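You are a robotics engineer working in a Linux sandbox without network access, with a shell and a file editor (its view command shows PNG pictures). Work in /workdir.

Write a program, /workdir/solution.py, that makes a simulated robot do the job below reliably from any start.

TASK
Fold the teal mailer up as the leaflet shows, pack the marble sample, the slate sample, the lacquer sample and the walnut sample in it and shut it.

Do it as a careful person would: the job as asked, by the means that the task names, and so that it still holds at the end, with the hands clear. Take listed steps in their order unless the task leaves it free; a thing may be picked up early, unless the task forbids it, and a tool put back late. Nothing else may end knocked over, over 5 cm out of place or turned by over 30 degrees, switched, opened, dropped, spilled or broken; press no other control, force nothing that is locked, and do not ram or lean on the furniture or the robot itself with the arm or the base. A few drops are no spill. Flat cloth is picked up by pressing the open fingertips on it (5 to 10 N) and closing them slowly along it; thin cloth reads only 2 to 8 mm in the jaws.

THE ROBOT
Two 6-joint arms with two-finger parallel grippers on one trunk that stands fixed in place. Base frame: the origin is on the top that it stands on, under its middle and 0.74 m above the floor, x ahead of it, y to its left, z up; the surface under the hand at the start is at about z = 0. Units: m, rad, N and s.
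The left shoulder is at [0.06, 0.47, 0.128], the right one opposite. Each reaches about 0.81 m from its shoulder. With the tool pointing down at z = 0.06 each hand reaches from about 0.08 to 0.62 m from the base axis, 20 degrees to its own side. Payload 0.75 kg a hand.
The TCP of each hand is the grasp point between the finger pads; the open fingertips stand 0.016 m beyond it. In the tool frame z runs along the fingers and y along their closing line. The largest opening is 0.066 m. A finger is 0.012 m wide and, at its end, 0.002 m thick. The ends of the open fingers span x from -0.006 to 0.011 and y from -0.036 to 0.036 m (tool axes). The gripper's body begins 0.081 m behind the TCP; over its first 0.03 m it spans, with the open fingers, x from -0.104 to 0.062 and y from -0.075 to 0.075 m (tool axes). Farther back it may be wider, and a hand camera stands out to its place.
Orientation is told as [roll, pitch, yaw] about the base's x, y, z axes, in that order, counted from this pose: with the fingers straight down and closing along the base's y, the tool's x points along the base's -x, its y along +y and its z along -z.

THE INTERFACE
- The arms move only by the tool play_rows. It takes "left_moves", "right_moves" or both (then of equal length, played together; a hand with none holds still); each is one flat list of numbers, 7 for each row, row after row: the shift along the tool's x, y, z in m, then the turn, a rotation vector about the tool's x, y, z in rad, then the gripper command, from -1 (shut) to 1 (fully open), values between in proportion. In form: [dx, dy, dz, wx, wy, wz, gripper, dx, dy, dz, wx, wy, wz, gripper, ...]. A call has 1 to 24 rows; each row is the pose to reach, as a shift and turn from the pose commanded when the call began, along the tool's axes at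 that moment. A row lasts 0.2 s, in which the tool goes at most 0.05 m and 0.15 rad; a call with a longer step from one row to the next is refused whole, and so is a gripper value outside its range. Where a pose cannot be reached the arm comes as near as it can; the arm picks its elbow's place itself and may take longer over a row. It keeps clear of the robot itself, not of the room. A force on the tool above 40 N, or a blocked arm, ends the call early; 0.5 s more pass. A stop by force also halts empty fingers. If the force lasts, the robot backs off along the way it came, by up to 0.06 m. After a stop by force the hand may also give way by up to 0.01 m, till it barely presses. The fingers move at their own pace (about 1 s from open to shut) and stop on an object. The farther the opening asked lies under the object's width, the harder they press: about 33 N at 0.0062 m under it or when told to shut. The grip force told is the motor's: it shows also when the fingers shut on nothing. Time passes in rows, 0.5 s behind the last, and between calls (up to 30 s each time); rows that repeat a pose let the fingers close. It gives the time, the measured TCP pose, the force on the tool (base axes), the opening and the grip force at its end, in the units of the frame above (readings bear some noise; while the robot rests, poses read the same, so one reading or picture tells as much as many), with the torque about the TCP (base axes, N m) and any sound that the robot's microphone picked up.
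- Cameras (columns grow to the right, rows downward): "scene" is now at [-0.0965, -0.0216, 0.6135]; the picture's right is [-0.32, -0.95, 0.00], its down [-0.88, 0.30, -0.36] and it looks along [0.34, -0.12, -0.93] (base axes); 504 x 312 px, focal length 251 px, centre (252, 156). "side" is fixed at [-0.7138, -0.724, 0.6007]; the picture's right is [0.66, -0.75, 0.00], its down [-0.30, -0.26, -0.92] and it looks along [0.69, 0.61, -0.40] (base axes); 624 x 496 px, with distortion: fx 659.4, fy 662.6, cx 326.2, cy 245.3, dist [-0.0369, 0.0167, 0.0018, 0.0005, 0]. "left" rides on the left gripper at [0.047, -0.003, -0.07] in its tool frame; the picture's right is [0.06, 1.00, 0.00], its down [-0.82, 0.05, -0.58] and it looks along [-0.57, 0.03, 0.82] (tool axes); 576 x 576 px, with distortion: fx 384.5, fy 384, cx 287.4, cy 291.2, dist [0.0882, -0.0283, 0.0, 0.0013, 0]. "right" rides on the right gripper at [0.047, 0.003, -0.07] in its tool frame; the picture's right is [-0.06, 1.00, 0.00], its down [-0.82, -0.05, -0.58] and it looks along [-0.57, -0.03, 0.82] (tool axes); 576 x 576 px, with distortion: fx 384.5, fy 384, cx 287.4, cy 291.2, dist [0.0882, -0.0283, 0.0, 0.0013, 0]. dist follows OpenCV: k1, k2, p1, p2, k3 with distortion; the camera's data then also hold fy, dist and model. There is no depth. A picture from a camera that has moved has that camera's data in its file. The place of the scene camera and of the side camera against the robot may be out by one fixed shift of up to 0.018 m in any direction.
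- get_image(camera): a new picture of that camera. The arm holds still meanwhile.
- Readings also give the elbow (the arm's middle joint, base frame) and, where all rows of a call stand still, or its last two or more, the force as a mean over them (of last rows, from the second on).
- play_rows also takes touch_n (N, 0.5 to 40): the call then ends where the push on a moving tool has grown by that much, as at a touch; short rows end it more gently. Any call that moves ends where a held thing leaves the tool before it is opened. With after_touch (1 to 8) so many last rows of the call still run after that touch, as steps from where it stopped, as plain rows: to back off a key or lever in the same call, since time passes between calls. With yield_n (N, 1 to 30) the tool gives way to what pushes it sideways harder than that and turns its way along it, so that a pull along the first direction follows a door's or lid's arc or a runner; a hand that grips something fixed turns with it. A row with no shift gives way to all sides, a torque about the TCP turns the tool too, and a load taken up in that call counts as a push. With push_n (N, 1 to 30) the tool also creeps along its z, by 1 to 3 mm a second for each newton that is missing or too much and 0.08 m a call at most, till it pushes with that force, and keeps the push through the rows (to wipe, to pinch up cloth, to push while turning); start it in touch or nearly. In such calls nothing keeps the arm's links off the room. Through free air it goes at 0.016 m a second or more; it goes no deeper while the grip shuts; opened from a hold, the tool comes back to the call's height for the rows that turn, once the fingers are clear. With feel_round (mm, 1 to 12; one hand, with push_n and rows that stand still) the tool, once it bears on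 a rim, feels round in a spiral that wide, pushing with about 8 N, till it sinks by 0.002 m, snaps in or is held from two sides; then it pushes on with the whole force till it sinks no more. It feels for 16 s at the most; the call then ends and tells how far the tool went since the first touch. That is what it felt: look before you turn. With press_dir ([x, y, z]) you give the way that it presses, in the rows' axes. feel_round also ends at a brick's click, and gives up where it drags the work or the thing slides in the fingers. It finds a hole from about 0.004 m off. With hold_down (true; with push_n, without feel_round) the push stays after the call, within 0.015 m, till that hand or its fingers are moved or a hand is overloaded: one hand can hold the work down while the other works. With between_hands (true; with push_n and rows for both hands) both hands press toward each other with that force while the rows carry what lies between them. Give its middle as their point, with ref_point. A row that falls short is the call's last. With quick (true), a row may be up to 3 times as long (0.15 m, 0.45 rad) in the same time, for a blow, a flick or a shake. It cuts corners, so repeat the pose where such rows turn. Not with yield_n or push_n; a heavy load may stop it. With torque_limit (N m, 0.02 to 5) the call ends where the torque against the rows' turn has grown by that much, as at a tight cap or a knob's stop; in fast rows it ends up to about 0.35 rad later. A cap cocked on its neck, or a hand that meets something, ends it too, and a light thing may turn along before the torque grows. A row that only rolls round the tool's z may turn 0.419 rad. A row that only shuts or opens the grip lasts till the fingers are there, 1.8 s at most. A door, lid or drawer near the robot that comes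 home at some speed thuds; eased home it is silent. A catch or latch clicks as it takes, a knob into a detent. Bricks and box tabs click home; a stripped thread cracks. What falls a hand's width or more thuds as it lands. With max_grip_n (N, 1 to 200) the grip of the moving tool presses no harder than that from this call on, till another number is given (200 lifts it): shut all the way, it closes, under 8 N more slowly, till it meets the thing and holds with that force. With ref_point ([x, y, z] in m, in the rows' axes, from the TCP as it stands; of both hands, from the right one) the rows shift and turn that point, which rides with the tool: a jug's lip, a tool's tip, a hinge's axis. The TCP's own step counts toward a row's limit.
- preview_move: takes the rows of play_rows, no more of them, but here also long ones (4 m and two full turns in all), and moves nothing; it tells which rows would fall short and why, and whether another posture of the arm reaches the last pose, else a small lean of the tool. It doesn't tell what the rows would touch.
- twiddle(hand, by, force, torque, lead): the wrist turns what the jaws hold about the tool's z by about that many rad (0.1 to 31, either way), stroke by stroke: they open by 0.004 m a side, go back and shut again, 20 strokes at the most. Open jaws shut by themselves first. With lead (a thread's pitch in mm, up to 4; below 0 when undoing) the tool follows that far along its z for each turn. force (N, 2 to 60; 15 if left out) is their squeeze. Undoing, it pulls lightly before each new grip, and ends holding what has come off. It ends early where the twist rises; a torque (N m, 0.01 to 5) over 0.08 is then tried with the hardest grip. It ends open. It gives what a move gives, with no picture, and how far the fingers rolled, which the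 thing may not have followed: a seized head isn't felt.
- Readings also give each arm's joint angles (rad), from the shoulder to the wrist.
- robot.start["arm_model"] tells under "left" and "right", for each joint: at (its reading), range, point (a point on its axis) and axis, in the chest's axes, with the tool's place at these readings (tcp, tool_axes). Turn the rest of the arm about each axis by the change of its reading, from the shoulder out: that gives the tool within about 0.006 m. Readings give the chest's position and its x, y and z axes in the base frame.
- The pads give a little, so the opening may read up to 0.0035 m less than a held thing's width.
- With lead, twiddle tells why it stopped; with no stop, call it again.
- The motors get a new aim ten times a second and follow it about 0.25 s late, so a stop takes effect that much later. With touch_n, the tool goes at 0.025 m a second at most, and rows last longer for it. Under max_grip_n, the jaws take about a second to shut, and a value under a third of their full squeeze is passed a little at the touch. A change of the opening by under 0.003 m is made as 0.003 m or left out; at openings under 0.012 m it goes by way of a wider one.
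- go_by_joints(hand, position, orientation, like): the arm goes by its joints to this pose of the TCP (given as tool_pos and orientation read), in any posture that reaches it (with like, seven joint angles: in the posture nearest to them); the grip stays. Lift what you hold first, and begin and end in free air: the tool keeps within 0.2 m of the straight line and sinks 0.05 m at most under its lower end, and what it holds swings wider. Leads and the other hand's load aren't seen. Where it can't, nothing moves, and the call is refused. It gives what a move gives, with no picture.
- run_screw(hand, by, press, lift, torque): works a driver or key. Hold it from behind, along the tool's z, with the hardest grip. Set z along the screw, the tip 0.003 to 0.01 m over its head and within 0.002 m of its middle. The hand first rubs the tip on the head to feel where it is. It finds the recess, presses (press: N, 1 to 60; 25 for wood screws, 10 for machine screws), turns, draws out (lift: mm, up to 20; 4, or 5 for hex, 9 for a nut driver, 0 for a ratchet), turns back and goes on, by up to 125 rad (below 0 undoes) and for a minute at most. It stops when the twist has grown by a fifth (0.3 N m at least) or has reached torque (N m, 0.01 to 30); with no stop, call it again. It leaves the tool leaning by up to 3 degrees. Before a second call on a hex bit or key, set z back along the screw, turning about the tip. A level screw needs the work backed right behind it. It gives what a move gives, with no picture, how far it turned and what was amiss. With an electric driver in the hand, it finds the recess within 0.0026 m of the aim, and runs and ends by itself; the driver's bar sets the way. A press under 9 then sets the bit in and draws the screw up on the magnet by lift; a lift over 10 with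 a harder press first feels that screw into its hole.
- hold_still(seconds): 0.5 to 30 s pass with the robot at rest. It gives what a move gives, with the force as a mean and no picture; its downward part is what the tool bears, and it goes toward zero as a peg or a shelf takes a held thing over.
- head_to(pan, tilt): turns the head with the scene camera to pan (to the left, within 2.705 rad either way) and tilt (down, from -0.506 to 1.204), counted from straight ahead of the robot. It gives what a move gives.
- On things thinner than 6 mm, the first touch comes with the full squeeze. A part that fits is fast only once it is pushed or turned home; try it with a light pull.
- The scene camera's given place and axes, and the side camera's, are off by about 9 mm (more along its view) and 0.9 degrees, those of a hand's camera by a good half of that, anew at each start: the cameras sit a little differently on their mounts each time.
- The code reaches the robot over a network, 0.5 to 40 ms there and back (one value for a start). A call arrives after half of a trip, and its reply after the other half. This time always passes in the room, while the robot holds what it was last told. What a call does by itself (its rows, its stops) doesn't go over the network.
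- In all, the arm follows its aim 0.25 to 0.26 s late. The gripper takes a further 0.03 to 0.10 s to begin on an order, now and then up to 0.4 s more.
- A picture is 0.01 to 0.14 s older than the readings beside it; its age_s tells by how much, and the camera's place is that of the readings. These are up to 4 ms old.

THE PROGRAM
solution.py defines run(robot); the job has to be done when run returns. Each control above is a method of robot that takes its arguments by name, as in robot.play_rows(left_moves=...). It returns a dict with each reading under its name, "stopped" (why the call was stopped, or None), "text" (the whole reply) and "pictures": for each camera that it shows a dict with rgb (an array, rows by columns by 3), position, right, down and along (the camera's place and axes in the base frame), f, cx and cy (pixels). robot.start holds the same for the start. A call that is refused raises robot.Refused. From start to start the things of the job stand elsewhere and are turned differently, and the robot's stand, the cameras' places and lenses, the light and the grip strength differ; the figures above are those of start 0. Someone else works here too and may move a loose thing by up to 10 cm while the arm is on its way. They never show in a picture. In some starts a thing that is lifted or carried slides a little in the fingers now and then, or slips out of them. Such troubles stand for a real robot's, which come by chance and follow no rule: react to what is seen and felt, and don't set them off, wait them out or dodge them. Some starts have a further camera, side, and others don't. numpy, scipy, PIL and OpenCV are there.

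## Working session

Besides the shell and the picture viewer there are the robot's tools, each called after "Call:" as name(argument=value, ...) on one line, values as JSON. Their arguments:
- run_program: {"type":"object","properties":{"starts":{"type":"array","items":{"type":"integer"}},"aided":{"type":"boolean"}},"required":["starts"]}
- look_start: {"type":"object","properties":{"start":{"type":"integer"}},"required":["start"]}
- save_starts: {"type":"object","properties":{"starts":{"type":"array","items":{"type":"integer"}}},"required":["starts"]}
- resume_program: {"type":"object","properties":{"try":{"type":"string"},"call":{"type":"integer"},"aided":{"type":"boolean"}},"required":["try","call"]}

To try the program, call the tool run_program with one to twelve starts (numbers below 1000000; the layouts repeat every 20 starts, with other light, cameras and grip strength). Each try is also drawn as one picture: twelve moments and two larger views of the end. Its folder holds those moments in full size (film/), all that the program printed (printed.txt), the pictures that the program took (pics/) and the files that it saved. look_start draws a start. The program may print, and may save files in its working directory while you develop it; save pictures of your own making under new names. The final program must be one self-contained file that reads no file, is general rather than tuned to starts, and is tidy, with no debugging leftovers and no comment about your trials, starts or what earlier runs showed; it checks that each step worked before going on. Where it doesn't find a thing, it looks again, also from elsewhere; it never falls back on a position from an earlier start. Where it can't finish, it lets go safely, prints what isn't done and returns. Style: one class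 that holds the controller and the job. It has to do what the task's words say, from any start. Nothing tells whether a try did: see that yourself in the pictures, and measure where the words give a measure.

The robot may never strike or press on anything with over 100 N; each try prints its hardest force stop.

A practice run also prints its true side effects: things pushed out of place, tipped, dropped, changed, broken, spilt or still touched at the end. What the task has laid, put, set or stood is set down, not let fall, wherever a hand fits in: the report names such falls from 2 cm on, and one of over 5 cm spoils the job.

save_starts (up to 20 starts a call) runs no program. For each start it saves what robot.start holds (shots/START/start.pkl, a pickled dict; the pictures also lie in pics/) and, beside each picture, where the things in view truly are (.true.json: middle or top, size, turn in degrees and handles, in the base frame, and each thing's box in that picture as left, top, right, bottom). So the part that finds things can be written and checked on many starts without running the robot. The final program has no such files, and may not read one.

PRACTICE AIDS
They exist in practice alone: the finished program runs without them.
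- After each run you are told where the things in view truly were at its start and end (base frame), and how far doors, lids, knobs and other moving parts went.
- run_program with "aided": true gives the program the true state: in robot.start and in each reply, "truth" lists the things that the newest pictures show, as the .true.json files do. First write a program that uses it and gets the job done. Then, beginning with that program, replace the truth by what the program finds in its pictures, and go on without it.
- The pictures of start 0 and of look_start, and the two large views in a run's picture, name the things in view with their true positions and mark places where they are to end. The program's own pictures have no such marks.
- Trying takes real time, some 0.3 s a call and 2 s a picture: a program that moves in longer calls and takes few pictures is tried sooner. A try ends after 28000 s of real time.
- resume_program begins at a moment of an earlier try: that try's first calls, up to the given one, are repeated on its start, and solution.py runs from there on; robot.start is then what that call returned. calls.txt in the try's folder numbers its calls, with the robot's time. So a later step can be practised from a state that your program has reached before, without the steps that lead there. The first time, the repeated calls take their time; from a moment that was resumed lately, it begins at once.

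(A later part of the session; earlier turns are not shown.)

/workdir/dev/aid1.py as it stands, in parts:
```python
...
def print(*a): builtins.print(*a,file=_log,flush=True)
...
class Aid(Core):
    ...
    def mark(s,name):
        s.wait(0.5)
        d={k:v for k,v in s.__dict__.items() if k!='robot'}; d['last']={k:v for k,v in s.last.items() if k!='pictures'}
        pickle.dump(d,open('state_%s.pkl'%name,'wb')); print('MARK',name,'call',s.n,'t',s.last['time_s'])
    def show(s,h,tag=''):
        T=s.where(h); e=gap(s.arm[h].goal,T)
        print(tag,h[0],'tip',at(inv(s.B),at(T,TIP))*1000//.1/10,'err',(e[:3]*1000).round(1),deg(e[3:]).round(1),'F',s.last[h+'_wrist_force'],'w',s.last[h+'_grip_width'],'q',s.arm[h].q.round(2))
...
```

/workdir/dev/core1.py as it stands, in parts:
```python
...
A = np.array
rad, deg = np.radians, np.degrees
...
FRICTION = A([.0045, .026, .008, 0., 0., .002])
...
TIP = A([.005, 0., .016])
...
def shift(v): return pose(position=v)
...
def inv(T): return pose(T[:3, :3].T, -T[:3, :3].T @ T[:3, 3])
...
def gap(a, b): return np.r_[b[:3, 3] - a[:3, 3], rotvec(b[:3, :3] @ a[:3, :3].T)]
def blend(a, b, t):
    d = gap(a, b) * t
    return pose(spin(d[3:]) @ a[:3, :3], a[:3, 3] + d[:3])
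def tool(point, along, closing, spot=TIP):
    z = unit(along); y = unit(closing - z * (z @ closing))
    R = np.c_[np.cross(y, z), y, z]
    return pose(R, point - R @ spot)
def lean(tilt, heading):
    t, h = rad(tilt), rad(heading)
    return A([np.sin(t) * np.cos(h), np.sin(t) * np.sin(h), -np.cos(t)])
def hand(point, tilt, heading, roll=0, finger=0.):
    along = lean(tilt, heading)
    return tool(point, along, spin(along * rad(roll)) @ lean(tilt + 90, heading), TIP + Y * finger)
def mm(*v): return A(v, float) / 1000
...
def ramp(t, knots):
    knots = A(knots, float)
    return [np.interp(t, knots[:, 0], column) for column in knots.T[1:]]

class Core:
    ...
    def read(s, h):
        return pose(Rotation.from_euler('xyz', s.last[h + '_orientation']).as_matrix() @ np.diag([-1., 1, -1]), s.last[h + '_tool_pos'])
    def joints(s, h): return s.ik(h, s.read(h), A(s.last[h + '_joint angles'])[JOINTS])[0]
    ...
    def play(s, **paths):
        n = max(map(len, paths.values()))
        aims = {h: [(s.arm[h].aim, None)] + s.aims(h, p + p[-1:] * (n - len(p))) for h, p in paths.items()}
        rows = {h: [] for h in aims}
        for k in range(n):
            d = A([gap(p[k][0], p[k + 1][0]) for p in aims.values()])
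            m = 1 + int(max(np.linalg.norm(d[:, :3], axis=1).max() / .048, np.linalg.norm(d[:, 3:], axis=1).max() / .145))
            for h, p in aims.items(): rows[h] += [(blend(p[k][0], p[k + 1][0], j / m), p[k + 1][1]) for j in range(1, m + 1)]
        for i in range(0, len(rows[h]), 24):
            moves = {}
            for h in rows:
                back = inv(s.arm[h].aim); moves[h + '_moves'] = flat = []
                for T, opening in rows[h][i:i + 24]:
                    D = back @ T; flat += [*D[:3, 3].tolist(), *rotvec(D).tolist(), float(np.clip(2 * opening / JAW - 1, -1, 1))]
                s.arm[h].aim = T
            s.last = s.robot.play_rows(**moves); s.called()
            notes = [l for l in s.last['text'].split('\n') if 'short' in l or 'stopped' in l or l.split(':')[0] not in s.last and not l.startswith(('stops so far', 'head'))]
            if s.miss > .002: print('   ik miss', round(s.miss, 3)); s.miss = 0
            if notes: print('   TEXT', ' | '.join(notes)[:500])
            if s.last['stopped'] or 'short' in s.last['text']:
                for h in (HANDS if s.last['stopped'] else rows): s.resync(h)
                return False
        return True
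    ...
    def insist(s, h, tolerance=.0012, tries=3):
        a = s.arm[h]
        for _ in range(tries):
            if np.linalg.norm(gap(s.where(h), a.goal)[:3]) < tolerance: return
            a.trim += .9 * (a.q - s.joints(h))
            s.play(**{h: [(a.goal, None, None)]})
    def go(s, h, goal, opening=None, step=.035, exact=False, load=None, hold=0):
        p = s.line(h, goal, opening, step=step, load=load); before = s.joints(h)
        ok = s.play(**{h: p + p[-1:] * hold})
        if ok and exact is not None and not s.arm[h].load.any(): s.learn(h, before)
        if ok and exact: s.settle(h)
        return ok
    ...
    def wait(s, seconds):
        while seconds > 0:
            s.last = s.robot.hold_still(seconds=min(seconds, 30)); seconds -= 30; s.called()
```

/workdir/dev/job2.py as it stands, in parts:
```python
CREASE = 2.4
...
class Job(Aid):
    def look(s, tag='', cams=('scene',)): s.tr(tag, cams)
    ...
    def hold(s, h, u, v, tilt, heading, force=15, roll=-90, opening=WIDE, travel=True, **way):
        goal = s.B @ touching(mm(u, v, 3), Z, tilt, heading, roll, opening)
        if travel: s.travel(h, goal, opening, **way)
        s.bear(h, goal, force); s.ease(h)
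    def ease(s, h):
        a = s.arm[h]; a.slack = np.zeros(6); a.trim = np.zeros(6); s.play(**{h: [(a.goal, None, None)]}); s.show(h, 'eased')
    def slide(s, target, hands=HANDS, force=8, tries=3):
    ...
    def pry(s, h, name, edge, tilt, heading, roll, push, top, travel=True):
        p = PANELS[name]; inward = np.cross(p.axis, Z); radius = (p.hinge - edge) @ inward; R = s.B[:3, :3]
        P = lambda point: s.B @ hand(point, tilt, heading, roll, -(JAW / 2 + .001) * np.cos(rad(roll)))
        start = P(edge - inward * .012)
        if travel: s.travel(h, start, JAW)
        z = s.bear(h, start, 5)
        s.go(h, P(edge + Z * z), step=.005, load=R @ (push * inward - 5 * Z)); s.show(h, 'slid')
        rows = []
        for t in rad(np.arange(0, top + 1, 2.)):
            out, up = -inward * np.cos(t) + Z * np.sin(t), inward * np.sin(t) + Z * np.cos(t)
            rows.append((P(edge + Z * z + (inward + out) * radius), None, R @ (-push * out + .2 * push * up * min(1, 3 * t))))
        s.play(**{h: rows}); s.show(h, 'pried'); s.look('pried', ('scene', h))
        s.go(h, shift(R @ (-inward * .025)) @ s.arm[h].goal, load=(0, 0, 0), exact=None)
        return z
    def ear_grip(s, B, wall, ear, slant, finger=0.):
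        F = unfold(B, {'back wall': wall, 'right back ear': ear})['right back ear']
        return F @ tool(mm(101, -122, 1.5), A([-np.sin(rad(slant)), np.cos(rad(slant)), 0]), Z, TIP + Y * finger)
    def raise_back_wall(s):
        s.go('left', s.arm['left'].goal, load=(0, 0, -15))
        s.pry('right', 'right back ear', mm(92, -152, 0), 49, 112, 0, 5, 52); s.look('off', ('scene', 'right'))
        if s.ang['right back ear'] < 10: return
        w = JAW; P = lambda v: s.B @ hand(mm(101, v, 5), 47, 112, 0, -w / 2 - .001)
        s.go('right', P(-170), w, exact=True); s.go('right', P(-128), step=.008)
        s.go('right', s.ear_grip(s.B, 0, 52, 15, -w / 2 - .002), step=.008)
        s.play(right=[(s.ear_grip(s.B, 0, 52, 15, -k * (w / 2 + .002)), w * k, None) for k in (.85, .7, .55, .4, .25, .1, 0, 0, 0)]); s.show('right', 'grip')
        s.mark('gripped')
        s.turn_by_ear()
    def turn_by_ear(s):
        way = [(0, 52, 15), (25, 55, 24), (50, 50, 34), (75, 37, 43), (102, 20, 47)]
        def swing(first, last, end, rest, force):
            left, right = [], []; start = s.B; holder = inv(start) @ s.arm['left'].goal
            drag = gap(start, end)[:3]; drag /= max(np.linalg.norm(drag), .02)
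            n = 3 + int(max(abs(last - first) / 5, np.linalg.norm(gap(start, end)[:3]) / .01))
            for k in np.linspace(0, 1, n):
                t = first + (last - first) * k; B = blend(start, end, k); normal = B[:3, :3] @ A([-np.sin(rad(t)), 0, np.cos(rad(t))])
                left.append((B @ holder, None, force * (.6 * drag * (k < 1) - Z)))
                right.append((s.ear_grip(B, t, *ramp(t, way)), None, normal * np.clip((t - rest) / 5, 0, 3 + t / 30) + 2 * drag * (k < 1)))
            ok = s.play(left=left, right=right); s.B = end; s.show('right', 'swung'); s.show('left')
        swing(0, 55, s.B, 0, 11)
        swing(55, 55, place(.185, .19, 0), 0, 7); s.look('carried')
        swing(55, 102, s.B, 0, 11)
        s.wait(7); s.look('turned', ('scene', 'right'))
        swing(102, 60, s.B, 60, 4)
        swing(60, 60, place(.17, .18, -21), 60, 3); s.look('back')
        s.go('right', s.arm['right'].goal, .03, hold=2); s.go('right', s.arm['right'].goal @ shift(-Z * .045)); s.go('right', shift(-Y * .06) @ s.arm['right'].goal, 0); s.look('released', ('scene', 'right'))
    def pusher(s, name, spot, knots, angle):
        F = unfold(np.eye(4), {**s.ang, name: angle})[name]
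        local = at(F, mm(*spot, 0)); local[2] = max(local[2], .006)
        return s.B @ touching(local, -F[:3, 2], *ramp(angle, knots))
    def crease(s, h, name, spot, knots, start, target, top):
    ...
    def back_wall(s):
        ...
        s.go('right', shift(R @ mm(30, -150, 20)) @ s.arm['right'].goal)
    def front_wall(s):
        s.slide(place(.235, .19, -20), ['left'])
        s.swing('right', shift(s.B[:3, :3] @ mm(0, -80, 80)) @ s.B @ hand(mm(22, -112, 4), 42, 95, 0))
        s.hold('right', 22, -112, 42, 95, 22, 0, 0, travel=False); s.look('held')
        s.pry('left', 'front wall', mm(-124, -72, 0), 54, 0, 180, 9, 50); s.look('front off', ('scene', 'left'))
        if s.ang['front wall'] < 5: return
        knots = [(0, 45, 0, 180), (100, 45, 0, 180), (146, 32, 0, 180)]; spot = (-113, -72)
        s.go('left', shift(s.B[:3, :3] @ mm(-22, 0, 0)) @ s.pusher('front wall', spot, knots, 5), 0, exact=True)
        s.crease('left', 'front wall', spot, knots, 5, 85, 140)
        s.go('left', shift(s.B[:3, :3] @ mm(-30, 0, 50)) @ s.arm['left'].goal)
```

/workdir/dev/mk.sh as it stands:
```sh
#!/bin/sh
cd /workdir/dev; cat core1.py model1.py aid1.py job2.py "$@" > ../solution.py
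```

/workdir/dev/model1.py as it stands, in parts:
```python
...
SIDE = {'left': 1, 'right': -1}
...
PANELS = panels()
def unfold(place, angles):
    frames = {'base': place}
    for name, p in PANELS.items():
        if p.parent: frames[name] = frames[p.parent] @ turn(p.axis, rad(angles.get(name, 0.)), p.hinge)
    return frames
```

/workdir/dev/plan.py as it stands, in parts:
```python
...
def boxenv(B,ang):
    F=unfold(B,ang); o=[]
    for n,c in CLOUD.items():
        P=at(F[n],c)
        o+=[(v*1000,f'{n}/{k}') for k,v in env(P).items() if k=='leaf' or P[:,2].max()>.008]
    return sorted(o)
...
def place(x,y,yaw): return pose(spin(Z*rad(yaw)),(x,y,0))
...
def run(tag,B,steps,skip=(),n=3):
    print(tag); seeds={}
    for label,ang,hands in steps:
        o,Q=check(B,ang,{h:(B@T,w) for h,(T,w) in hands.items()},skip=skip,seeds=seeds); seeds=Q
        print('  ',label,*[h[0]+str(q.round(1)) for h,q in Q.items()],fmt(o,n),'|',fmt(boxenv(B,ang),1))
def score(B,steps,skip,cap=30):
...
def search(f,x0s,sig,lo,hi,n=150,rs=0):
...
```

```bash
cd /workdir/dev
cat > p8.py <<'E'
from plan import *
import sys
def grip(B,wall,ear,slant,u=104):
    F=unfold(B,{'back wall':wall,'right back ear':ear})['right back ear']
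    return F@tool(mm(u,-122,1.5),A([-np.sin(rad(slant)),np.cos(rad(slant)),0]),Z,TIP)
def steps(x,ts=(50,70,90,107,124,141)):
    K=[(50,*x[0:2]),(90,*x[2:4]),(141,*x[4:6])]; out=[]
    for t in ts:
        e,sl=ramp(t,K)
        out.append((t,{'back wall':t,'right back ear':e},{'right':(grip(np.eye(4),t,e,sl),0.002)}))
    return out
SK={('right','right back ear'),('right','right lid wing'),('right','back wall')}
def f(x):
    B=place(x[6]/1000,x[7]/1000,x[8]); S=steps(x); c,w=score(B,S,SK)
    return c+.01*np.ptp(x[[1,3,5]])+sum(np.exp(-boxenv(B,S[i][1])[0][0]/8) for i in(0,-1)),w
if __name__=='__main__':
    for x0 in ([[10,35,-12,35,-15,30,170,200,0],[0,25,-12,20,-20,10,130,200,0]][int(sys.argv[1])],):
      for res in search(f,[x0],A([6,6]*3+[10,5,4]),[-25,0,-25,0,-25,0,80,185,-25],[50,55,0,55,-5,55,200,215,12],n=250): 
        print(res); x=A(res[1]); run('',place(x[6]/1000,x[7]/1000,x[8]),steps(x),SK)
E
(python3 p8.py 0 > /tmp/a1 &  python3 p8.py 1 > /tmp/a2; wait); cat /tmp/a1 /tmp/a2 | cut -c1-200
```

```text
(np.float64(0.77), [13.0, 34.0, -25.0, 36.0, -25.0, 46.0, 197.0, 215.0, -4.0], 10, 'r:sing@124')

   50 r[ 1.   0.6  1.6  1.4  0.6 -1.1] r:d405/right lid wing=25 r:rail/right lid wing=27 r:rail/table=29 | tuck flap/leaf=36
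   70 r[ 1.   0.6  1.6  1.5  0.7 -1.6] r:d405/right lid wing=23 r:rail/right lid wing=26 r:cube/right inner wall=30 | left lid wing/leaf=113
   90 r[ 1.   0.6  1.5  1.2  0.8 -1.8] r:d405/right lid wing=24 r:rail/right lid wing=27 r:f+/right outer wall=31 | right back ear/leaf=112
   107 r[ 1.1  0.5  1.6  0.9  0.5 -1.7] r:d405/right lid wing=22 r:rail/right lid wing=24 r:f+/right outer wall=28 | left lid wing/base1=97
   124 r[ 1.3  0.5  1.7  0.2  0.3 -1. ] r:d405/right lid wing=19 r:rail/right lid wing=21 r:body/right lid wing=25 | left lid wing/base1=72
   141 r[ 1.4  0.5  1.7 -1.1  0.4  0.1] r:d405/right lid wing=17 r:rail/right lid wing=18 r:body/right lid wing=20 | left lid wing/base1=49
(np.float64(0.37), [23.0, 24.0, -22.0, 28.0, -25.0, 23.0, 172.0, 192.0, 0.0], 12, 'r:rail/right inner wall@141')

   50 r[ 1.1  0.5  1.8  1.9  0.4 -1.4] r:cube/right inner wall=24 r:f+/lid=32 r:f-/lid=32 | tuck flap/leaf=63
   70 r[ 1.   0.5  1.8  1.9  0.7 -2. ] r:cube/right inner wall=20 r:cube/table=23 r:f+/right outer wall=32 | left back ear/base1=105
   90 r[ 1.   0.6  1.7  1.5  0.8 -2.1] r:cube/table=31 r:f-/right outer wall=32 r:cube/right inner wall=32 | left back ear/base1=104
   107 r[ 1.   0.5  1.8  1.6  0.6 -2.4] r:f-/right outer wall=27 r:f+/right outer wall=29 r:f+/lid=32 | left lid wing/base1=86
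   124 r[ 1.1  0.5  1.9  1.8  0.4 -2.8] r:rail/right inner wall=22 r:f-/right outer wall=23 r:f+/right outer wall=26 | left lid wing/base1=67
   141 r[ 1.2  0.4  1.9  2.3  0.3 -3.1] r:ik=-84 r:lim5=0 r:rail/right inner wall=13 | left lid wing/base1=49
```

```bash
cd /workdir/dev; cat > p9.py <<'E'
from p8 import *
for B in (place(.18,.2,0),place(.16,.2,-10),place(.14,.2,0)):
  for x in ([10,35,-15,45,-18,56],):
    run(str(B[:2,3]),B,steps(x),SK)
run('flat',place(.08,.2,0),[(t,{'back wall':t,'right back ear':e},{'right':(grip(np.eye(4),t,e,sl),0.002)}) for t,e,sl in((0,48,15),(15,44,20),(30,32,26),(45,15,33),(60,0,37),(75,-10,41),(90,-15,45))],SK)
E
python3 p9.py | cut -c1-170
```

```text
[0.18 0.2 ]
   50 r[ 1.   0.6  1.6  1.4  0.8 -1.1] r:d405/right lid wing=23 r:rail/right lid wing=26 r:rail/table=26 | tuck flap/leaf=55
   70 r[ 1.   0.6  1.6  1.3  0.7 -1.4] r:d405/right lid wing=19 r:rail/right lid wing=20 r:body/right lid wing=24 | left back ear/base1=107
   90 r[ 1.1  0.5  1.6  1.   0.6 -1.4] r:d405/right lid wing=16 r:rail/right lid wing=17 r:body/right lid wing=20 | left back ear/base1=106
   107 r[ 1.2  0.5  1.6  0.5  0.4 -1.2] r:rail/right lid wing=14 r:body/right lid wing=14 r:d405/right lid wing=15 | left lid wing/base1=86
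   124 r[ 1.3  0.5  1.7 -0.5  0.3 -0.3] r:d405/tuck flap=5 r:d405/lid=8 r:rail/right lid wing=9 | left lid wing/base1=67
   141 r[ 1.5  0.5  1.7 -1.2  0.5  0.3] r:d405/tuck flap=-6 r:d405/lid=1 r:body/right lid wing=5 | left lid wing/base1=47
[0.16 0.2 ]
   50 r[ 1.1  0.5  1.9  1.8  0.5 -1.3] r:d405/right lid wing=23 r:rail/right lid wing=26 r:rail/table=26 | tuck flap/leaf=66
   70 r[ 1.1  0.5  1.8  1.6  0.5 -1.5] r:d405/right lid wing=19 r:rail/right lid wing=20 r:body/right lid wing=24 | left back ear/base1=119
   90 r[ 1.2  0.4  1.8  1.   0.4 -1.3] r:d405/right lid wing=16 r:rail/right lid wing=17 r:body/right lid wing=20 | left back ear/base1=118
   107 r[ 1.3  0.4  1.7 -0.   0.3 -0.4] r:rail/right lid wing=14 r:body/right lid wing=14 r:d405/right lid wing=15 | left lid wing/base1=92
   124 r[ 1.5  0.5  1.7 -0.8  0.5  0.2] r:d405/tuck flap=5 r:d405/lid=8 r:rail/right lid wing=9 | left lid wing/base1=68
   141 r[ 1.6  0.6  1.6 -1.1  0.8  0.4] r/mast=-54 rarm/mast=-24 r:d405/tuck flap=-6 | left lid wing/base1=47
[0.14 0.2 ]
   50 r[ 1.   0.6  1.7  1.5  0.7 -1.2] r:d405/right lid wing=23 r:rail/right lid wing=26 r:rail/table=26 | left back ear/base1=76
   70 r[ 1.1  0.5  1.7  1.3  0.6 -1.4] r:d405/right lid wing=19 r:rail/right lid wing=20 r:body/right lid wing=24 | left back ear/base1=75
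   90 r[ 1.1  0.5  1.7  1.   0.6 -1.4] r:d405/right lid wing=16 r:rail/right lid wing=17 r:body/right lid wing=20 | left back ear/base1=74
   107 r[ 1.3  0.4  1.7  0.4  0.4 -1. ] r:rail/right lid wing=14 r:body/right lid wing=14 r:d405/right lid wing=15 | left back ear/base1=64
   124 r[ 1.4  0.4  1.7 -0.6  0.4 -0.1] r:d405/tuck flap=5 r:d405/lid=8 r:rail/right lid wing=9 | left lid wing/base1=54
   141 r[ 1.6  0.5  1.7 -1.2  0.6  0.4] r/mast=-25 r:d405/tuck flap=-6 rarm/mast=-1 | left lid wing/base1=38
flat
   0 r[1.2 0.6 1.6 1.  0.6 0.3] r:f-/table=25 r:rail/table=28 r:f+/lid=29 | tuck flap/leaf=8
   15 r[1.2 0.5 1.7 1.  0.5 0.1] r:f+/lid=30 r:f-/lid=30 r:f+/right outer wall=34 | left back ear/base1=35
   30 r[ 1.2  0.5  1.8  1.5  0.4 -0.6] r:rail/table=30 r:f+/lid=32 r:f-/lid=32 | left back ear/base1=35
   45 r[ 1.2  0.5  1.9  1.7  0.6 -1.2] r:rail/table=24 r:d405/right lid wing=26 r:cube/right inner wall=28 | left back ear/base1=35
   60 r[ 1.1  0.5  1.8  1.6  0.6 -1.5] r:d405/right lid wing=21 r:rail/right lid wing=23 r:body/right lid wing=28 | left back ear/base1=34
   75 r[ 1.2  0.5  1.8  1.4  0.6 -1.6] r:d405/right lid wing=19 r:rail/right lid wing=20 r:body/right lid wing=24 | left back ear/base1=34
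   90 r[ 1.3  0.4  1.8  1.   0.5 -1.4] r:d405/right lid wing=16 r:rail/right lid wing=17 r:body/right lid wing=20 | left back ear/base1=33
```

```bash
cd /workdir/dev; python3 - <<'E'
s=open('job2.py').read()
s=s.replace("a.slack = np.zeros(6); a.trim = np.zeros(6); s.play(**{h: [(a.goal, None, None)]})","a.slack = np.zeros(6); a.trim = (s.joints(h) - a.q) * (FRICTION > .003); s.play(**{h: [(a.goal, None, None)]})")
s=s.replace("tool(mm(101, -122, 1.5)","tool(mm(104, -113, 1.5)")
s=s.replace("hand(mm(101, v, 5), 47, 112, 0, -w / 2 - .001)","hand(mm(104, v, 4), 47, 112, 0, -w / 2 - .001)").replace("s.go('right', P(-128), step=.008)","s.go('right', P(-122), step=.008)")
a=s.index("    def turn_by_ear("); b=s.index("    def pusher(")
s=s[:a]+'''    def swing_wall(s, first, last, rest, way, end=None, force=None):
        left, right = [], []; start = s.B; end = start if end is None else end; holder = inv(start) @ s.arm['left'].goal
        drag = gap(start, end)[:3]; drag /= max(np.linalg.norm(drag), .02)
        n = 3 + int(max(abs(last - first) / 5, np.linalg.norm(gap(start, end)[:3]) / .01))
        for k in np.linspace(0, 1, n):
            t = first + (last - first) * k; B = blend(start, end, k); F = unfold(B, {'back wall': t})['back wall']
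            left.append((B @ holder, None, force and force * (.6 * drag * (k < 1) - Z)))
            push = CREASE * .19 * rad(np.clip(t - rest, 0, .43 * t + 6)) / .052
            right.append((s.ear_grip(B, t, *ramp(t, way)), None, push * (F[:3, 2] - .5 * F[:3, 0]) + 2 * drag * (k < 1)))
        s.play(right=right, **({'left': left} if force else {})); s.B = end; s.show('right', 'swung %d' % last)
    def turn_by_ear(s):
        s.swing_wall(0, 90, 0, [(0, 52, 15), (15, 46, 20), (30, 34, 26), (45, 16, 33), (60, 0, 37), (75, -12, 40), (90, -20, 42)]); s.look('90', ('scene', 'right'))
        way = [(50, -12, 38), (90, -20, 42), (141, -22, 48)]
        s.swing_wall(90, 52, 50, way)
        s.swing_wall(52, 52, 50, way, place(.185, .2, 0), 7); s.look('carried')
        s.hold('left', -108, -50, 44, 0, 12, 180, 0, rise=.02, back=0); s.look('held'); s.mark('held')
        s.swing_wall(52, 141, 50, way); s.look('141', ('scene', 'right'))
        s.insist('right'); s.wait(8); s.show('right'); s.show('left'); s.look('dwelt', ('scene', 'right'))
        s.swing_wall(141, 85, 85, way); s.look('back')
        s.go('right', s.arm['right'].goal, .03, hold=2); s.look('open', ('scene', 'right'))
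        s.go('right', s.arm['right'].goal @ shift(-Z * .05)); s.go('right', shift(-Y * .05) @ s.arm['right'].goal, 0); s.look('released', ('scene', 'right'))
'''+s[b:]
open('job2.py','w').write(s)
E
cat > exp32.py <<'E'
def run(robot):
    s=Job(robot,('026_start0','raised')); s.look('start')
    s.raise_back_wall(); s.mark('raised')
    if s.ang['back wall']<72: return
    s.front_wall(); s.mark('front')
FAKE={'start':{'B':(.081,.195,-3.6)},'slid':[{'B':(.235,.19,0)}],'off':{'right back ear':22},'carried':{'back wall':52},'released':{'back wall':85,'right back ear':-9},'front off':{'front wall':17},'rest front wall':{'front wall':86}}
E
sed -i "s/place(.235, .19, -20)/place(.25, .21, 0)/; s/mm(-124, -72, 0), 54, 0, 180/mm(-124, -72, 0), 54, -6, 180/; s/(0, 45, 0, 180), (100, 45, 0, 180), (146, 32, 0, 180)/(0, 45, -6, 180), (100, 45, -6, 180), (146, 32, -6, 180)/" job2.py; sed -i "s/(.235,.19,0)/(.25,.21,0)/" exp32.py
./mk.sh exp32.py; ALL=1 python3 fake.py | cut -c1-200 | grep -v "^CLEAR [0-9]* [^ ]*\( [lr]:f[+-]/[a-z ]*=-\?[0-9]*\)*$" | head -70
```

```text
MARK gripped call 50 t 60.50000000000002
CLEAR 373 swing_wall<turn_by_ear<raise_back_wall:312 r/leaf=-5 l:f+/back wall=-0 l:f-/back wall=0 rarm/leaf=5
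CLEAR 373 swing<travel<hold<turn_by_ear<raise_back_wall:312 l/mast=-1
CLEAR 373 swing<travel<hold<turn_by_ear<raise_back_wall:312 l/mast=-7
MARK held call 62 t 87.9
CLEAR 373 swing_wall<turn_by_ear<raise_back_wall:312 r/leaf=-8 r:rail/right lid wing=-8 r:f+/right lid wing=-7 r:f-/right lid wing=-5
CLEAR 373 swing_wall<turn_by_ear<raise_back_wall:312 r:rail/right lid wing=-7 r:f-/right back ear=-5 r:f+/right back ear=-0 r:f+/right outer wall=2
CLEAR 373 go<turn_by_ear<raise_back_wall:312 r:f-/right back ear=-4 r:rail/right lid wing=-3 r:f-/right lid wing=1 r:f+/right back ear=3
MARK raised call 69 t 107.10000000000001
CLEAR 375 go<bear<hold<front_wall:364 r:f-/right outer wall=2 r:f+/right outer wall=3 r/leaf=4 r:body/right lid wing=5
CLEAR 375 go<bear<hold<front_wall:364 r:f-/right outer wall=2 r:f+/right outer wall=3 r/leaf=4
CLEAR 375 go<bear<hold<front_wall:364 r:f-/right outer wall=2 r:f+/right outer wall=3 r/leaf=4
CLEAR 375 go<bear<hold<front_wall:364 r:f-/right outer wall=2 r:f+/right outer wall=3 r/leaf=4
CLEAR 375 ease<hold<front_wall:364 r:f-/right outer wall=2 r:f+/right outer wall=3 r/leaf=4
MARK front call 94 t 150.6
 time 150.6
```

Call:
resume_program(try="026_start0", call=35, aided=true)

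```text
start 0: the program ran to its end; ended at 175 s after 111 calls; force stops 0; side effects: mailer right side is still touched; picture: runs/032_start0/film.png
truly, at the start (base frame, m): teal mailer middle [0.125, 0.146, 0.002], turned -92.0 degrees; marble sample middle [0.141, -0.23, 0.014], turned 179.0 degrees; teal mailer inside top [0.129, 0.146, 0.003], turned -92.0 degrees; slate sample middle [0.056, -0.318, 0.014], turned 179.0 degrees; lacquer sample middle [0.063, -0.225, 0.014], turned 173.0 degrees; walnut sample middle [0.134, -0.324, 0.014], turned 173.0 degrees; fingertip towel middle [0.454, 0.679, 0.019], its own corners [[0.475, 0.755, 0.003], [0.546, 0.674, 0.003], [0.334, 0.617, 0.003], [0.465, 0.736, 0.029]], 33% lying open; teal mailer left lid wing middle [0.315, 0.249, 0.002], turned to 0.0 degrees (shut 90.0, open 0.0); blue pyjama top middle [0.324, -0.4, 0.029], its own corners (two of the hem, then the upper outer ends) [[0.372, -0.42, 0.002], [0.306, -0.414, 0.001], [0.238, -0.42, 0.001], [0.389, -0.362, 0.001]], the middle of its top edge [0.269, -0.385, 0.022], 20% lying open; fingertip towel middle [0.28, 0.71, 0.023], its own corners [[0.336, 0.695, 0.003], [0.292, 0.608, 0.003], [0.227, 0.621, 0.003], [0.358, 0.745, 0.003]], 27% lying open; teal mailer left back ear middle [0.222, 0.265, 0.002], turned to 0.0 degrees (shut 90.0, open 0.0); teal mailer left inner wall middle [0.133, 0.345, 0.002], turned to 0.0 degrees (shut 90.0, open 0.0); teal mailer left wall top middle [0.132, 0.311, 0.002], turned to 0.0 degrees (shut 90.0, open 0.0); sample board middle [0.098, -0.274, 0.005], turned 176.0 degrees; teal mailer left outer wall middle [0.13, 0.276, 0.002], turned to 0.0 degrees (shut 90.0, open 0.0); teal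 mailer tuck flap middle [0.397, 0.135, 0.002], turned to -0.0 degrees (shut 90.0, open 0.0)
truly, at the end (base frame, m): teal mailer middle [0.262, 0.209, 0.002], turned -90.0 degrees; marble sample middle [0.141, -0.23, 0.014], turned 179.0 degrees; teal mailer inside top [0.266, 0.209, 0.003], turned -90.0 degrees; slate sample middle [0.056, -0.318, 0.014], turned 179.0 degrees; lacquer sample middle [0.063, -0.225, 0.014], turned 173.0 degrees; walnut sample middle [0.134, -0.324, 0.014], turned 173.0 degrees; teal mailer right outer wall middle [0.261, 0.079, 0.002], turned to 0.0 degrees (shut 90.0, open 0.0); teal mailer right back ear middle [0.332, 0.086, 0.03], turned to -4.0 degrees (shut 90.0, open 0.0); teal mailer right wall top middle [0.261, 0.044, 0.002], turned to 0.2 degrees (shut 90.0, open 0.0); teal mailer right inner wall middle [0.261, 0.01, 0.002], turned to 0.0 degrees (shut 90.0, open 0.0); teal mailer right front ear middle [0.196, 0.087, 0.031], turned to -2.4 degrees (shut 90.0, open 0.0); teal mailer front wall middle [0.197, 0.209, 0.033], turned to 84.7 degrees (shut 90.0, open 0.0); teal mailer right lid wing middle [0.353, 0.098, 0.122], turned to 1.0 degrees (shut 90.0, open 0.0); teal mailer back wall middle [0.331, 0.208, 0.032], turned to 75.6 degrees (shut 90.0, open 0.0); teal mailer lid middle [0.354, 0.208, 0.121], turned to 0.3 degrees (shut 90.0, open 0.0); teal mailer left front ear middle [0.197, 0.332, 0.032], turned to -2.4 degrees (shut 90.0, open 0.0)
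truly, parts that move: teal mailer left lid wing turns from 90 (shut) to 0 (open) degrees: 0 at the start, 0 to 0 on the way, 0 at the end; teal mailer left back ear turns from 90 (shut) to 0 (open) degrees: 0 at the start, 0 to 0.3 on the way, 0.3 at the end; teal mailer left inner wall turns from 90 (shut) to 0 (open) degrees: 0 at the start, 0 to 0 on the way, 0 at the end; teal mailer left wall top turns from 90 (shut) to 0 (open) degrees: 0 at the start, 0 to 0 on the way, -0 at the end; teal mailer left outer wall turns from 90 (shut) to 0 (open) degrees: 0 at the start, 0 to 0.8 on the way, 0 at the end; teal mailer tuck flap turns from 90 (shut) to 0 (open) degrees: -0 at the start, -0 to -0 on the way, -0 at the end; teal mailer front wall turns from 90 (shut) to 0 (open) degrees: 0.4 at the start, -0 to 143.4 on the way, 84.7 at the end; teal mailer right back ear turns from 90 (shut) to 0 (open) degrees: 0.8 at the start, -21.3 to 52.9 on the way, -4 at the end
```

```bash
cd /workdir/runs/032_start0; cut -c1-190 log.txt | tail -n +5 | head -60
```

```text
TR pried t 55.0 [0.082, 0.196, 0.002] -2.7 tilt 0 {'rbe': 52.9, 'lowa': 0.8}
TR off t 55.8 [0.082, 0.196, 0.002] -2.6 tilt 0 {'rbe': 22.6, 'lowa': 0.8}
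grip r tip [ 103.2 -105.7   12.2] err [-0.6  0.5 -3.5] [-0.1  0.4 -0.1] F [1.8, 12.2, 0.1] w 0.0018 q [1.17 0.57 1.61 0.91 0.59 0.5 ]
MARK gripped call 58 t 63.8
swung 90 r tip [  64.1 -113.9   41. ] err [-3.3 -1.7 -2.9] [-0.4  0.8  0.9] F [5.2, -2.4, 0.8] w 0.0018 q [ 1.25  0.44  1.78  1.22  0.46 -1.58]
TR 90 t 68.5 [0.08, 0.196, 0.002] -3.3 tilt 0 {'rbe': -20.9, 'bwa': 89.7, 'lowa': 0.8}
swung 52 r tip [  91.5 -111.6   33.7] err [0.9 1.  1.2] [ 0.1 -0.3 -0. ] F [-2.4, -3.6, 5.7] w 0.0018 q [ 1.07  0.63  1.75  1.69  0.9  -1.57]
swung 52 r tip [  88.3 -110.4   32.9] err [-2.2  2.2  0.2] [-0.1  0.6 -0.1] F [-5.1, -5.2, 4.6] w 0.0021 q [ 0.87  0.84  1.32  1.39  1.11 -1.32]
TR carried t 74.3 [0.179, 0.199, 0.002] 2.7 tilt 0 {'rbe': -8.5, 'fwa': 0.9, 'bwa': 51.4, 'lowa': 0.6, 'l': -0.8}
bear 12 z -1.4 l tip [-109.2  -49.1    2.6] err [-2.6  0.8 -0.2] [-0.3  0.4  0.2] F [-1.0, -0.8, 23.9] w 0.0 q [ 1.95  0.36  2.08 -0.72  1.2  -2.28]
eased l tip [-109.2  -49.1    2.7] err [-2.6  0.8 -0.1] [-0.3  0.4  0.2] F [-1.4, -1.4, 19.8] w 0.0 q [ 1.95  0.36  2.08 -0.72  1.2  -2.28]
TR held t 93.6 [0.18, 0.199, 0.003] 2.8 tilt 1 {'rbe': -10.1, 'fwa': 1.2, 'bwa': 49.9, 'l': -0.8}
MARK held call 77 t 94.6
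swung 141 r tip [  31.1 -113.7   31.5] err [-1.4 -1.9 -1.7] [-0.5  0.6 -0.4] F [-1.2, -6.4, 18.1] w 0.0018 q [ 1.4   0.49  1.75 -1.25  0.28  0.24]
TR 141 t 99.4 [0.18, 0.198, 0.002] 2.3 tilt 0 {'rbe': -21.1, 'rlwi': 1.6, 'l': 0.7, 'bwa': 140.1}
 r tip [  31.3 -111.4   30.4] err [-2.2 -0.8 -3. ] [-0.4  0.2  0.4] F [-1.6, -9.6, 15.3] w 0.0021 q [ 1.4   0.49  1.75 -1.25  0.28  0.24]
 l tip [-109.3  -49.2    2.7] err [-2.6  0.7 -0.1] [-0.4  0.6  0. ] F [-2.4, 0.1, 21.1] w 0.0 q [ 1.95  0.36  2.08 -0.72  1.2  -2.28]
TR dwelt t 110.1 [0.179, 0.199, 0.002] 2.7 tilt 0 {'rbe': -21.1, 'rlwi': 1.1, 'l': 0.7, 'bwa': 142.7}
swung 85 r tip [  70.3 -113.    42.3] err [-0.6 -0.9 -0.9] [-0.2 -0.2  0.3] F [-5.0, -6.3, 2.7] w 0.0018 q [ 0.99  0.65  1.43  1.08  0.83 -1.55]
TR back t 113.6 [0.18, 0.198, 0.002] 2.4 tilt 0 {'rbe': -20.1, 'rlwi': 1.1, 'bwa': 84.0, 'l': 0.7}
TR open t 115.1 [0.18, 0.198, 0.002] 2.4 tilt 0 {'rbe': -4.8, 'rlwi': 1.1, 'bwa': 81.6, 'l': 0.7}
TR released t 117.2 [0.18, 0.198, 0.002] 2.4 tilt 0 {'rlwi': 1.1, 'rbe': -4.8, 'bwa': 81.6, 'l': 0.7}
MARK raised call 96 t 118.2
TR slid t 120.4 [0.259, 0.21, 0.002] 1.9 tilt 0 {'rbe': -4.1, 'rlwi': 1.1, 'bwa': 75.7}
slid l tip [-105.7  -45.     3.1] err [-1.8  2.3  0.2] [0.2 0.2 0.2] F [-3.6, 0.0, 12.5] w 0.0 q [ 1.73  0.28  2.23 -0.87  1.05 -2.33]
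TR slid t 121.5 [0.254, 0.21, 0.002] 1.4 tilt 0 {'rbe': -4.1, 'rlwi': 1.1, 'bwa': 75.5}
slid l tip [-106.6  -43.9    3. ] err [4.8 2.2 0.1] [0.1 0.1 0.9] F [3.6, 0.1, 9.4] w 0.0 q [ 1.77  0.28  2.23 -0.84  1.07 -2.31]
bear 22 z -2.8 r tip [  22.  -111.6    0.8] err [ 0.2 -0.7 -0.4] [-0.6 -1.   1. ] F [1.5, 4.0, 22.5] w 0.0 q [1.05 0.68 1.45 0.88 0.53 0.32]
eased r tip [  21.9 -111.7    1. ] err [ 0.1 -0.8 -0.2] [-0.8 -0.9  1. ] F [-0.5, 2.6, 16.8] w 0.0 q [1.05 0.68 1.45 0.88 0.53 0.32]
TR held t 131.7 [0.254, 0.21, 0.002] 1.5 tilt 0 {'rbe': -4.1, 'rlwi': 1.1, 'bwa': 75.5}
bear 5 z -0.2 l tip [-120.1  -73.6   27.3] err [-3.8  0.4  0.1] [-0.3  0.4  0. ] F [-2.6, 2.4, 13.9] w 0.0645 q [ 1.85  0.32  2.17 -0.99  1.19 -2.29]
slid l tip [-106.3  -71.5   28.5] err [-2.3  2.5  1.2] [-0.  -0.2  0.2] F [-11.2, -1.3, 6.8] w 0.066 q [ 1.82  0.32  2.19 -1.02  1.17 -2.29]
pried l tip [-86.6 -70.4  68.5] err [-4.8  3.4 -6.6] [0.9 0.4 0.1] F [-10.2, 1.7, -2.1] w 0.066 q [ 1.75  0.17  2.18 -1.01  1.2  -2.45]
TR pried t 146.3 [0.261, 0.209, 0.002] 0.1 tilt 0 {'rbe': -4.1, 'fwa': 39.8, 'rlwi': 1.1, 'bwa': 75.5}
TR front off t 147.1 [0.261, 0.209, 0.002] 0.1 tilt 0 {'rbe': -4.1, 'fwa': 14.4, 'rlwi': 1.1, 'bwa': 75.5}
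swept l tip [-23.2 -71.9  37.1] err [-0.   1.3  1.5] [ 0.3 -0.9 -0.4] F [-7.4, 5.1, 8.5] w 0.0 q [ 1.38  0.14  2.17 -0.78  0.82 -2.9 ]
dwelt l tip [-22.5 -73.1  35. ] err [ 0.8 -0.  -0.4] [ 0.2 -0.   0.2] F [-1.3, 1.0, 4.2] w 0.0 q [ 1.38  0.14  2.17 -0.78  0.82 -2.9 ]
TR at 140 t 170.1 [0.262, 0.209, 0.002] -0.2 tilt 0 {'rbe': -4.1, 'rfe': -12.6, 'fwa': 141.8, 'bwa': 75.6, 'rlwi': 1.0, 'lfe': -12.6}
TR rest front wall t 172.7 [0.262, 0.209, 0.002] -0.2 tilt 0 {'rbe': -4.0, 'rfe': -2.4, 'fwa': 84.7, 'rlwi': 1.0, 'bwa': 75.6, 'lfe': -2.4}
MARK front call 146 t 174.7
```

```bash
cd /workdir/dev
cat p6.py; sed -n '/def crease/,/def back_wall/p' job2.py
```

```text
from plan import *
import sys,itertools
B=place(.285,.2,-5)
side=sys.argv[1]; k=SIDE[side]
for wall,d in(('back',1),('front',-1)):
    name='%s %s ear'%(side,wall)
    def steps(x):
        out=[]
        for e in(-25,30,85,138):
            t=(e+25)/163; ang={'back wall':86,'front wall':86,name:e}
            if wall=='front': ang[side+' back ear']=80
            p=on(name,ang,d*(61.5+x[6]),k*(95+47),-4)/1000
            out.append((e,dict(ang,**{name:max(e,0)}),{side:(hand(p,*(x[:3]*(1-t)+x[3:6]*t)),0)}))
        return out
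    f=lambda x:score(B,steps(x),[(side,name)])
    x0=[[t,-k*h,r,t,-k*h,r,28] for t in(25,45) for h in(50,90) for r in(0,-90,180,90)]
    for r in search(f,x0,A([8,15,20,8,15,20,4]),[0,-180,-270,0,-180,-270,20],[75,180,270,75,180,270,38],n=110): print(name,r,flush=True)
    def crease(s, h, name, spot, knots, start, target, top):
        p = PANELS[name]; radius = abs((p.hinge - mm(*spot, 0)) @ np.cross(p.axis, Z)); length = np.ptp(p.outline @ p.axis[:2])
        for attempt in range(3):
            rest = s.ang[name]
            def row(t, bend):
                normal = unfold(s.B, {**s.ang, name: t})[name][:3, 2]
                return s.pusher(name, spot, knots, t), None, normal * CREASE * length * rad(np.clip(bend, 0, .42 * t + 5)) / radius
            s.play(**{h: [row(t, t - rest) for t in np.linspace(start, top, 2 + int((top - start) / 6))]}); s.show(h, 'swept')
            s.insist(h); s.wait(5); s.insist(h); s.wait(4); s.show(h, 'dwelt'); s.look('at %.0f' % top, ('scene', h))
            start = .63 * top - 22
            s.play(**{h: [row(t, t - start - 18) for t in np.linspace(top, start, 10)]}); s.look('rest ' + name, ('scene', h))
            if s.ang[name] > target - 3 or s.ang[name] < target - 15 or s.arm[HANDS[h == 'left']].load[2] == 0: return
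            top += (target - s.ang[name]) / .63
    def back_wall(s):
```

```bash
cd /workdir/dev; python3 - <<'E'
s=open('job2.py').read()
a=s.index("    def crease("); b=s.index("    def back_wall("); c=s.index("    def front_wall(")
s=s[:b]+s[c:]
s=s.replace("s.ang[name] < target - 15 or","s.ang[name] < target - 25 or")
s+='''    EARS = {'right back ear': [(-25, 57, 45, -100), (138, 38, 36, -114)], 'right front ear': [(-25, 32, 66, -88), (138, 23, 75, -106)],
            'left back ear': [(-25, 48, -51, -81), (138, 36, -52, -74)], 'left front ear': [(-25, 0, -33, -5), (138, 13, -51, -50)]}
    def fold_ear(s, h, end):
        name = '%s %s ear' % (h, end); k = SIDE[h]; knots = s.EARS[name]; R = s.B[:3, :3]
        spot = (92 if end == 'back' else -92, k * 141); start = s.ang[name] - 22
        goal = s.pusher(name, spot, knots, start)
        s.go(h, shift(R @ mm(0, k * 20, 60)) @ s.arm[h].goal, load=(0, 0, 0), exact=None)
        s.swing(h, shift(R @ mm(0, k * 50, 45)) @ goal, 0)
        s.go(h, shift(R @ mm(0, k * 30, 0)) @ goal); s.go(h, goal, exact=True)
        s.crease(h, name, spot, knots, start, 72, 125)
    def chain(s, k, outer, total, reach):
        way = lambda t: A([0, k * np.cos(rad(t)), np.sin(rad(t))])
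        corner = mm(0, k * 98.3, 1.5) + .063 * way(outer) + .0068 * way(outer + total / 2)
        return corner + reach * way(outer + total) + .0015 * way(outer + total - 90), way(outer + total + 90)
    def roller(s, h, outer, total, reach, tilt, forward, opening):
        k = SIDE[h]; point, normal = s.chain(k, outer, total, reach / 1000); point[0] = -.02; w = opening / 1000
        along = lean(tilt, -90 * k) * np.cos(rad(forward)) + X * np.sin(rad(forward))
        hinge = mm(0, k * 98.3, 1.5); moment = lambda t: CREASE * .122 * rad(min(t, .43 * t + 6))
        push = normal * min(moment(total / 2) / (reach / 1000), 8) if outer > 85 else normal * moment(outer) / .1
        short = moment(outer) - k * np.cross(point - hinge, push)[0]
        push = push - k * Y * max(short, 0) / .035 * (outer > 85)
        return s.B @ tool(point, along, lean(tilt + 90, -90 * k), TIP + Y * w / 2), w, s.B[:3, :3] @ push
    def side_wall(s, h):
        k = SIDE[h]; R = s.B[:3, :3]
        way = A([(0, 25, 46, 36, 0, 0), (10, 32, 44, 42, 0, 0), (30, 36, 42, 52, 0, 15), (65, 48, 40, 56, 8, 45), (90, 70, 40, 40, 16, 60),
                 (90, 110, 38, 16, 24, 46), (90, 150, 38, 5, 25, 28), (90, 180, 38, 2, 25, 10)], float)
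        first = s.roller(h, *way[0])[0]
        s.go(h, shift(R @ mm(0, k * 28, 0)) @ first, 0, exact=True); s.go(h, first, step=.008); s.look('under', ('scene', h))
        for a, b in zip(way, way[1:]):
            s.play(**{h: [s.roller(h, *(a + (b - a) * t)) for t in np.linspace(0, 1, 7)[1:]]}); s.show(h, str(b)); s.look('', ('scene', h))
        s.go(h, s.arm[h].goal, 0, hold=4); s.show(h, 'pinched'); s.look('pinched', ('scene', h))
'''
s=s.replace("p = PANELS[name]; inward = np.cross(p.axis, Z); radius = (p.hinge - edge) @ inward; R","p = PANELS[name]; inward = np.cross(p.axis, Z); radius = (p.hinge - edge) @ inward + .003 * ('inner' in name); R")
open('job2.py','w').write(s)
s=open('aid1.py').read()
s=s.replace("        s.n+=1\n","        s.n+=1\n        for l in s.last['text'].split('\\n'):\n            if re.search('sound|click|heard|thud',l) and l is not getattr(s,'heard',0) and (l,s.last['time_s'])!=getattr(s,'heard',0): print('   SOUND',s.last['time_s'],l[:150]); s.heard=(l,s.last['time_s'])\n")
open('aid1.py','w').write(s)
E
cat > exp33.py <<'E'
def run(robot):
    s=Job(robot,('032_start0','front')); s.look('start')
    s.hold('left',-10,45,30,-90,14,0,0)
    s.go('right',shift(mm(0,-30,50))@s.arm['right'].goal,load=(0,0,0))
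    s.slide(place(.275,.215,0),['left']); s.ease('left')
    s.fold_ear('right','back'); s.fold_ear('right','front'); s.mark('ears')
    if min(s.ang['right back ear'],s.ang['right front ear'])<50: return
    s.pry('right','right inner wall',mm(-25,-226,0),49,90,0,5,64); s.look('side off',('scene','right'))
    s.slide(place(.27,.19,0),['left']); s.ease('left'); s.mark('pried')
    s.side_wall('right'); s.mark('pinched')
    s.go('right',s.arm['right'].goal,.03,hold=2); s.look('let go',('scene','right'))
FAKE={'start':{'B':(.262,.209,0),'back wall':76,'front wall':85,'right back ear':-4,'right front ear':-2},'slid':[{'B':(.275,.215,0)},{'B':(.27,.19,0)}],'rest right back ear':{'right back ear':74},'rest right front ear':{'right front ear':74},'side off':{'right wall top':14,'right inner wall':14}}
E
cat > dry.sh <<'E'
#!/bin/sh
./mk.sh $1; ALL=1 python3 fake.py 2>&1 | python3 -c "
import sys,re
last=None
for l in sys.stdin:
    l=l.rstrip()
    if l.startswith('CLEAR'):
        head=' '.join(l.split()[2:3]); its=[m for m in re.findall(r'[lr](?:arm)?[:/][^=]*=-?\d+',l.split(head,1)[1]) if not re.match('[lr]:f[+-]/',m) or int(m.split('=')[1])<-4]
        if not its: continue
        l=head+' '+' '.join(its)
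    if l!=last: print(l[:170])
    last=l
" | head -${2:-40}
E
chmod +x dry.sh; ./dry.sh exp33.py
```

```text
go<bear<hold:270 l:lim5=3
   ik miss 0.054
go<bear<hold:270 l:rail/left front ear=3 l:lim5=6
   ik miss 0.071
go<bear<hold:270 l:rail/left front ear=3 l:lim5=6
   ik miss 0.071
go<bear<hold:270 l:rail/left front ear=3 l:lim5=6
   ik miss 0.071
ease<hold:270 l:rail/left front ear=3 l:lim5=5
   ik miss 0.071
go:146 r:f-/right outer wall=-5 r/leaf=-5
slide:285 l:lim5=5
   ik miss 0.077
slide:287 l:rail/left front ear=3 l:lim5=5
   ik miss 0.077
ease:272 l:rail/left front ear=3 l:lim5=5
   ik miss 0.077
go<fold_ear:371 r:f+/right back ear=-5
crease<fold_ear:372 r:f-/right back ear=-6 r:f+/right back ear=-5
crease<fold_ear:372 r:rail/front wall=3
MARK ears call 176 t 234.09999999999994
slide:285 l:rail/left front ear=-0 l:lim5=5
   ik miss 0.072
slide:287 l:lim5=5
   ik miss 0.058
ease:272 l:lim5=5
   ik miss 0.058
MARK pried call 189 t 254.3999999999999
side_wall:392 r:f-/right front ear=-6
side_wall:392 r:f-/right front ear=-7
go<side_wall:393 r:f-/right front ear=-8
MARK pinched call 200 t 270.6999999999998
 time 271.79999999999984
```

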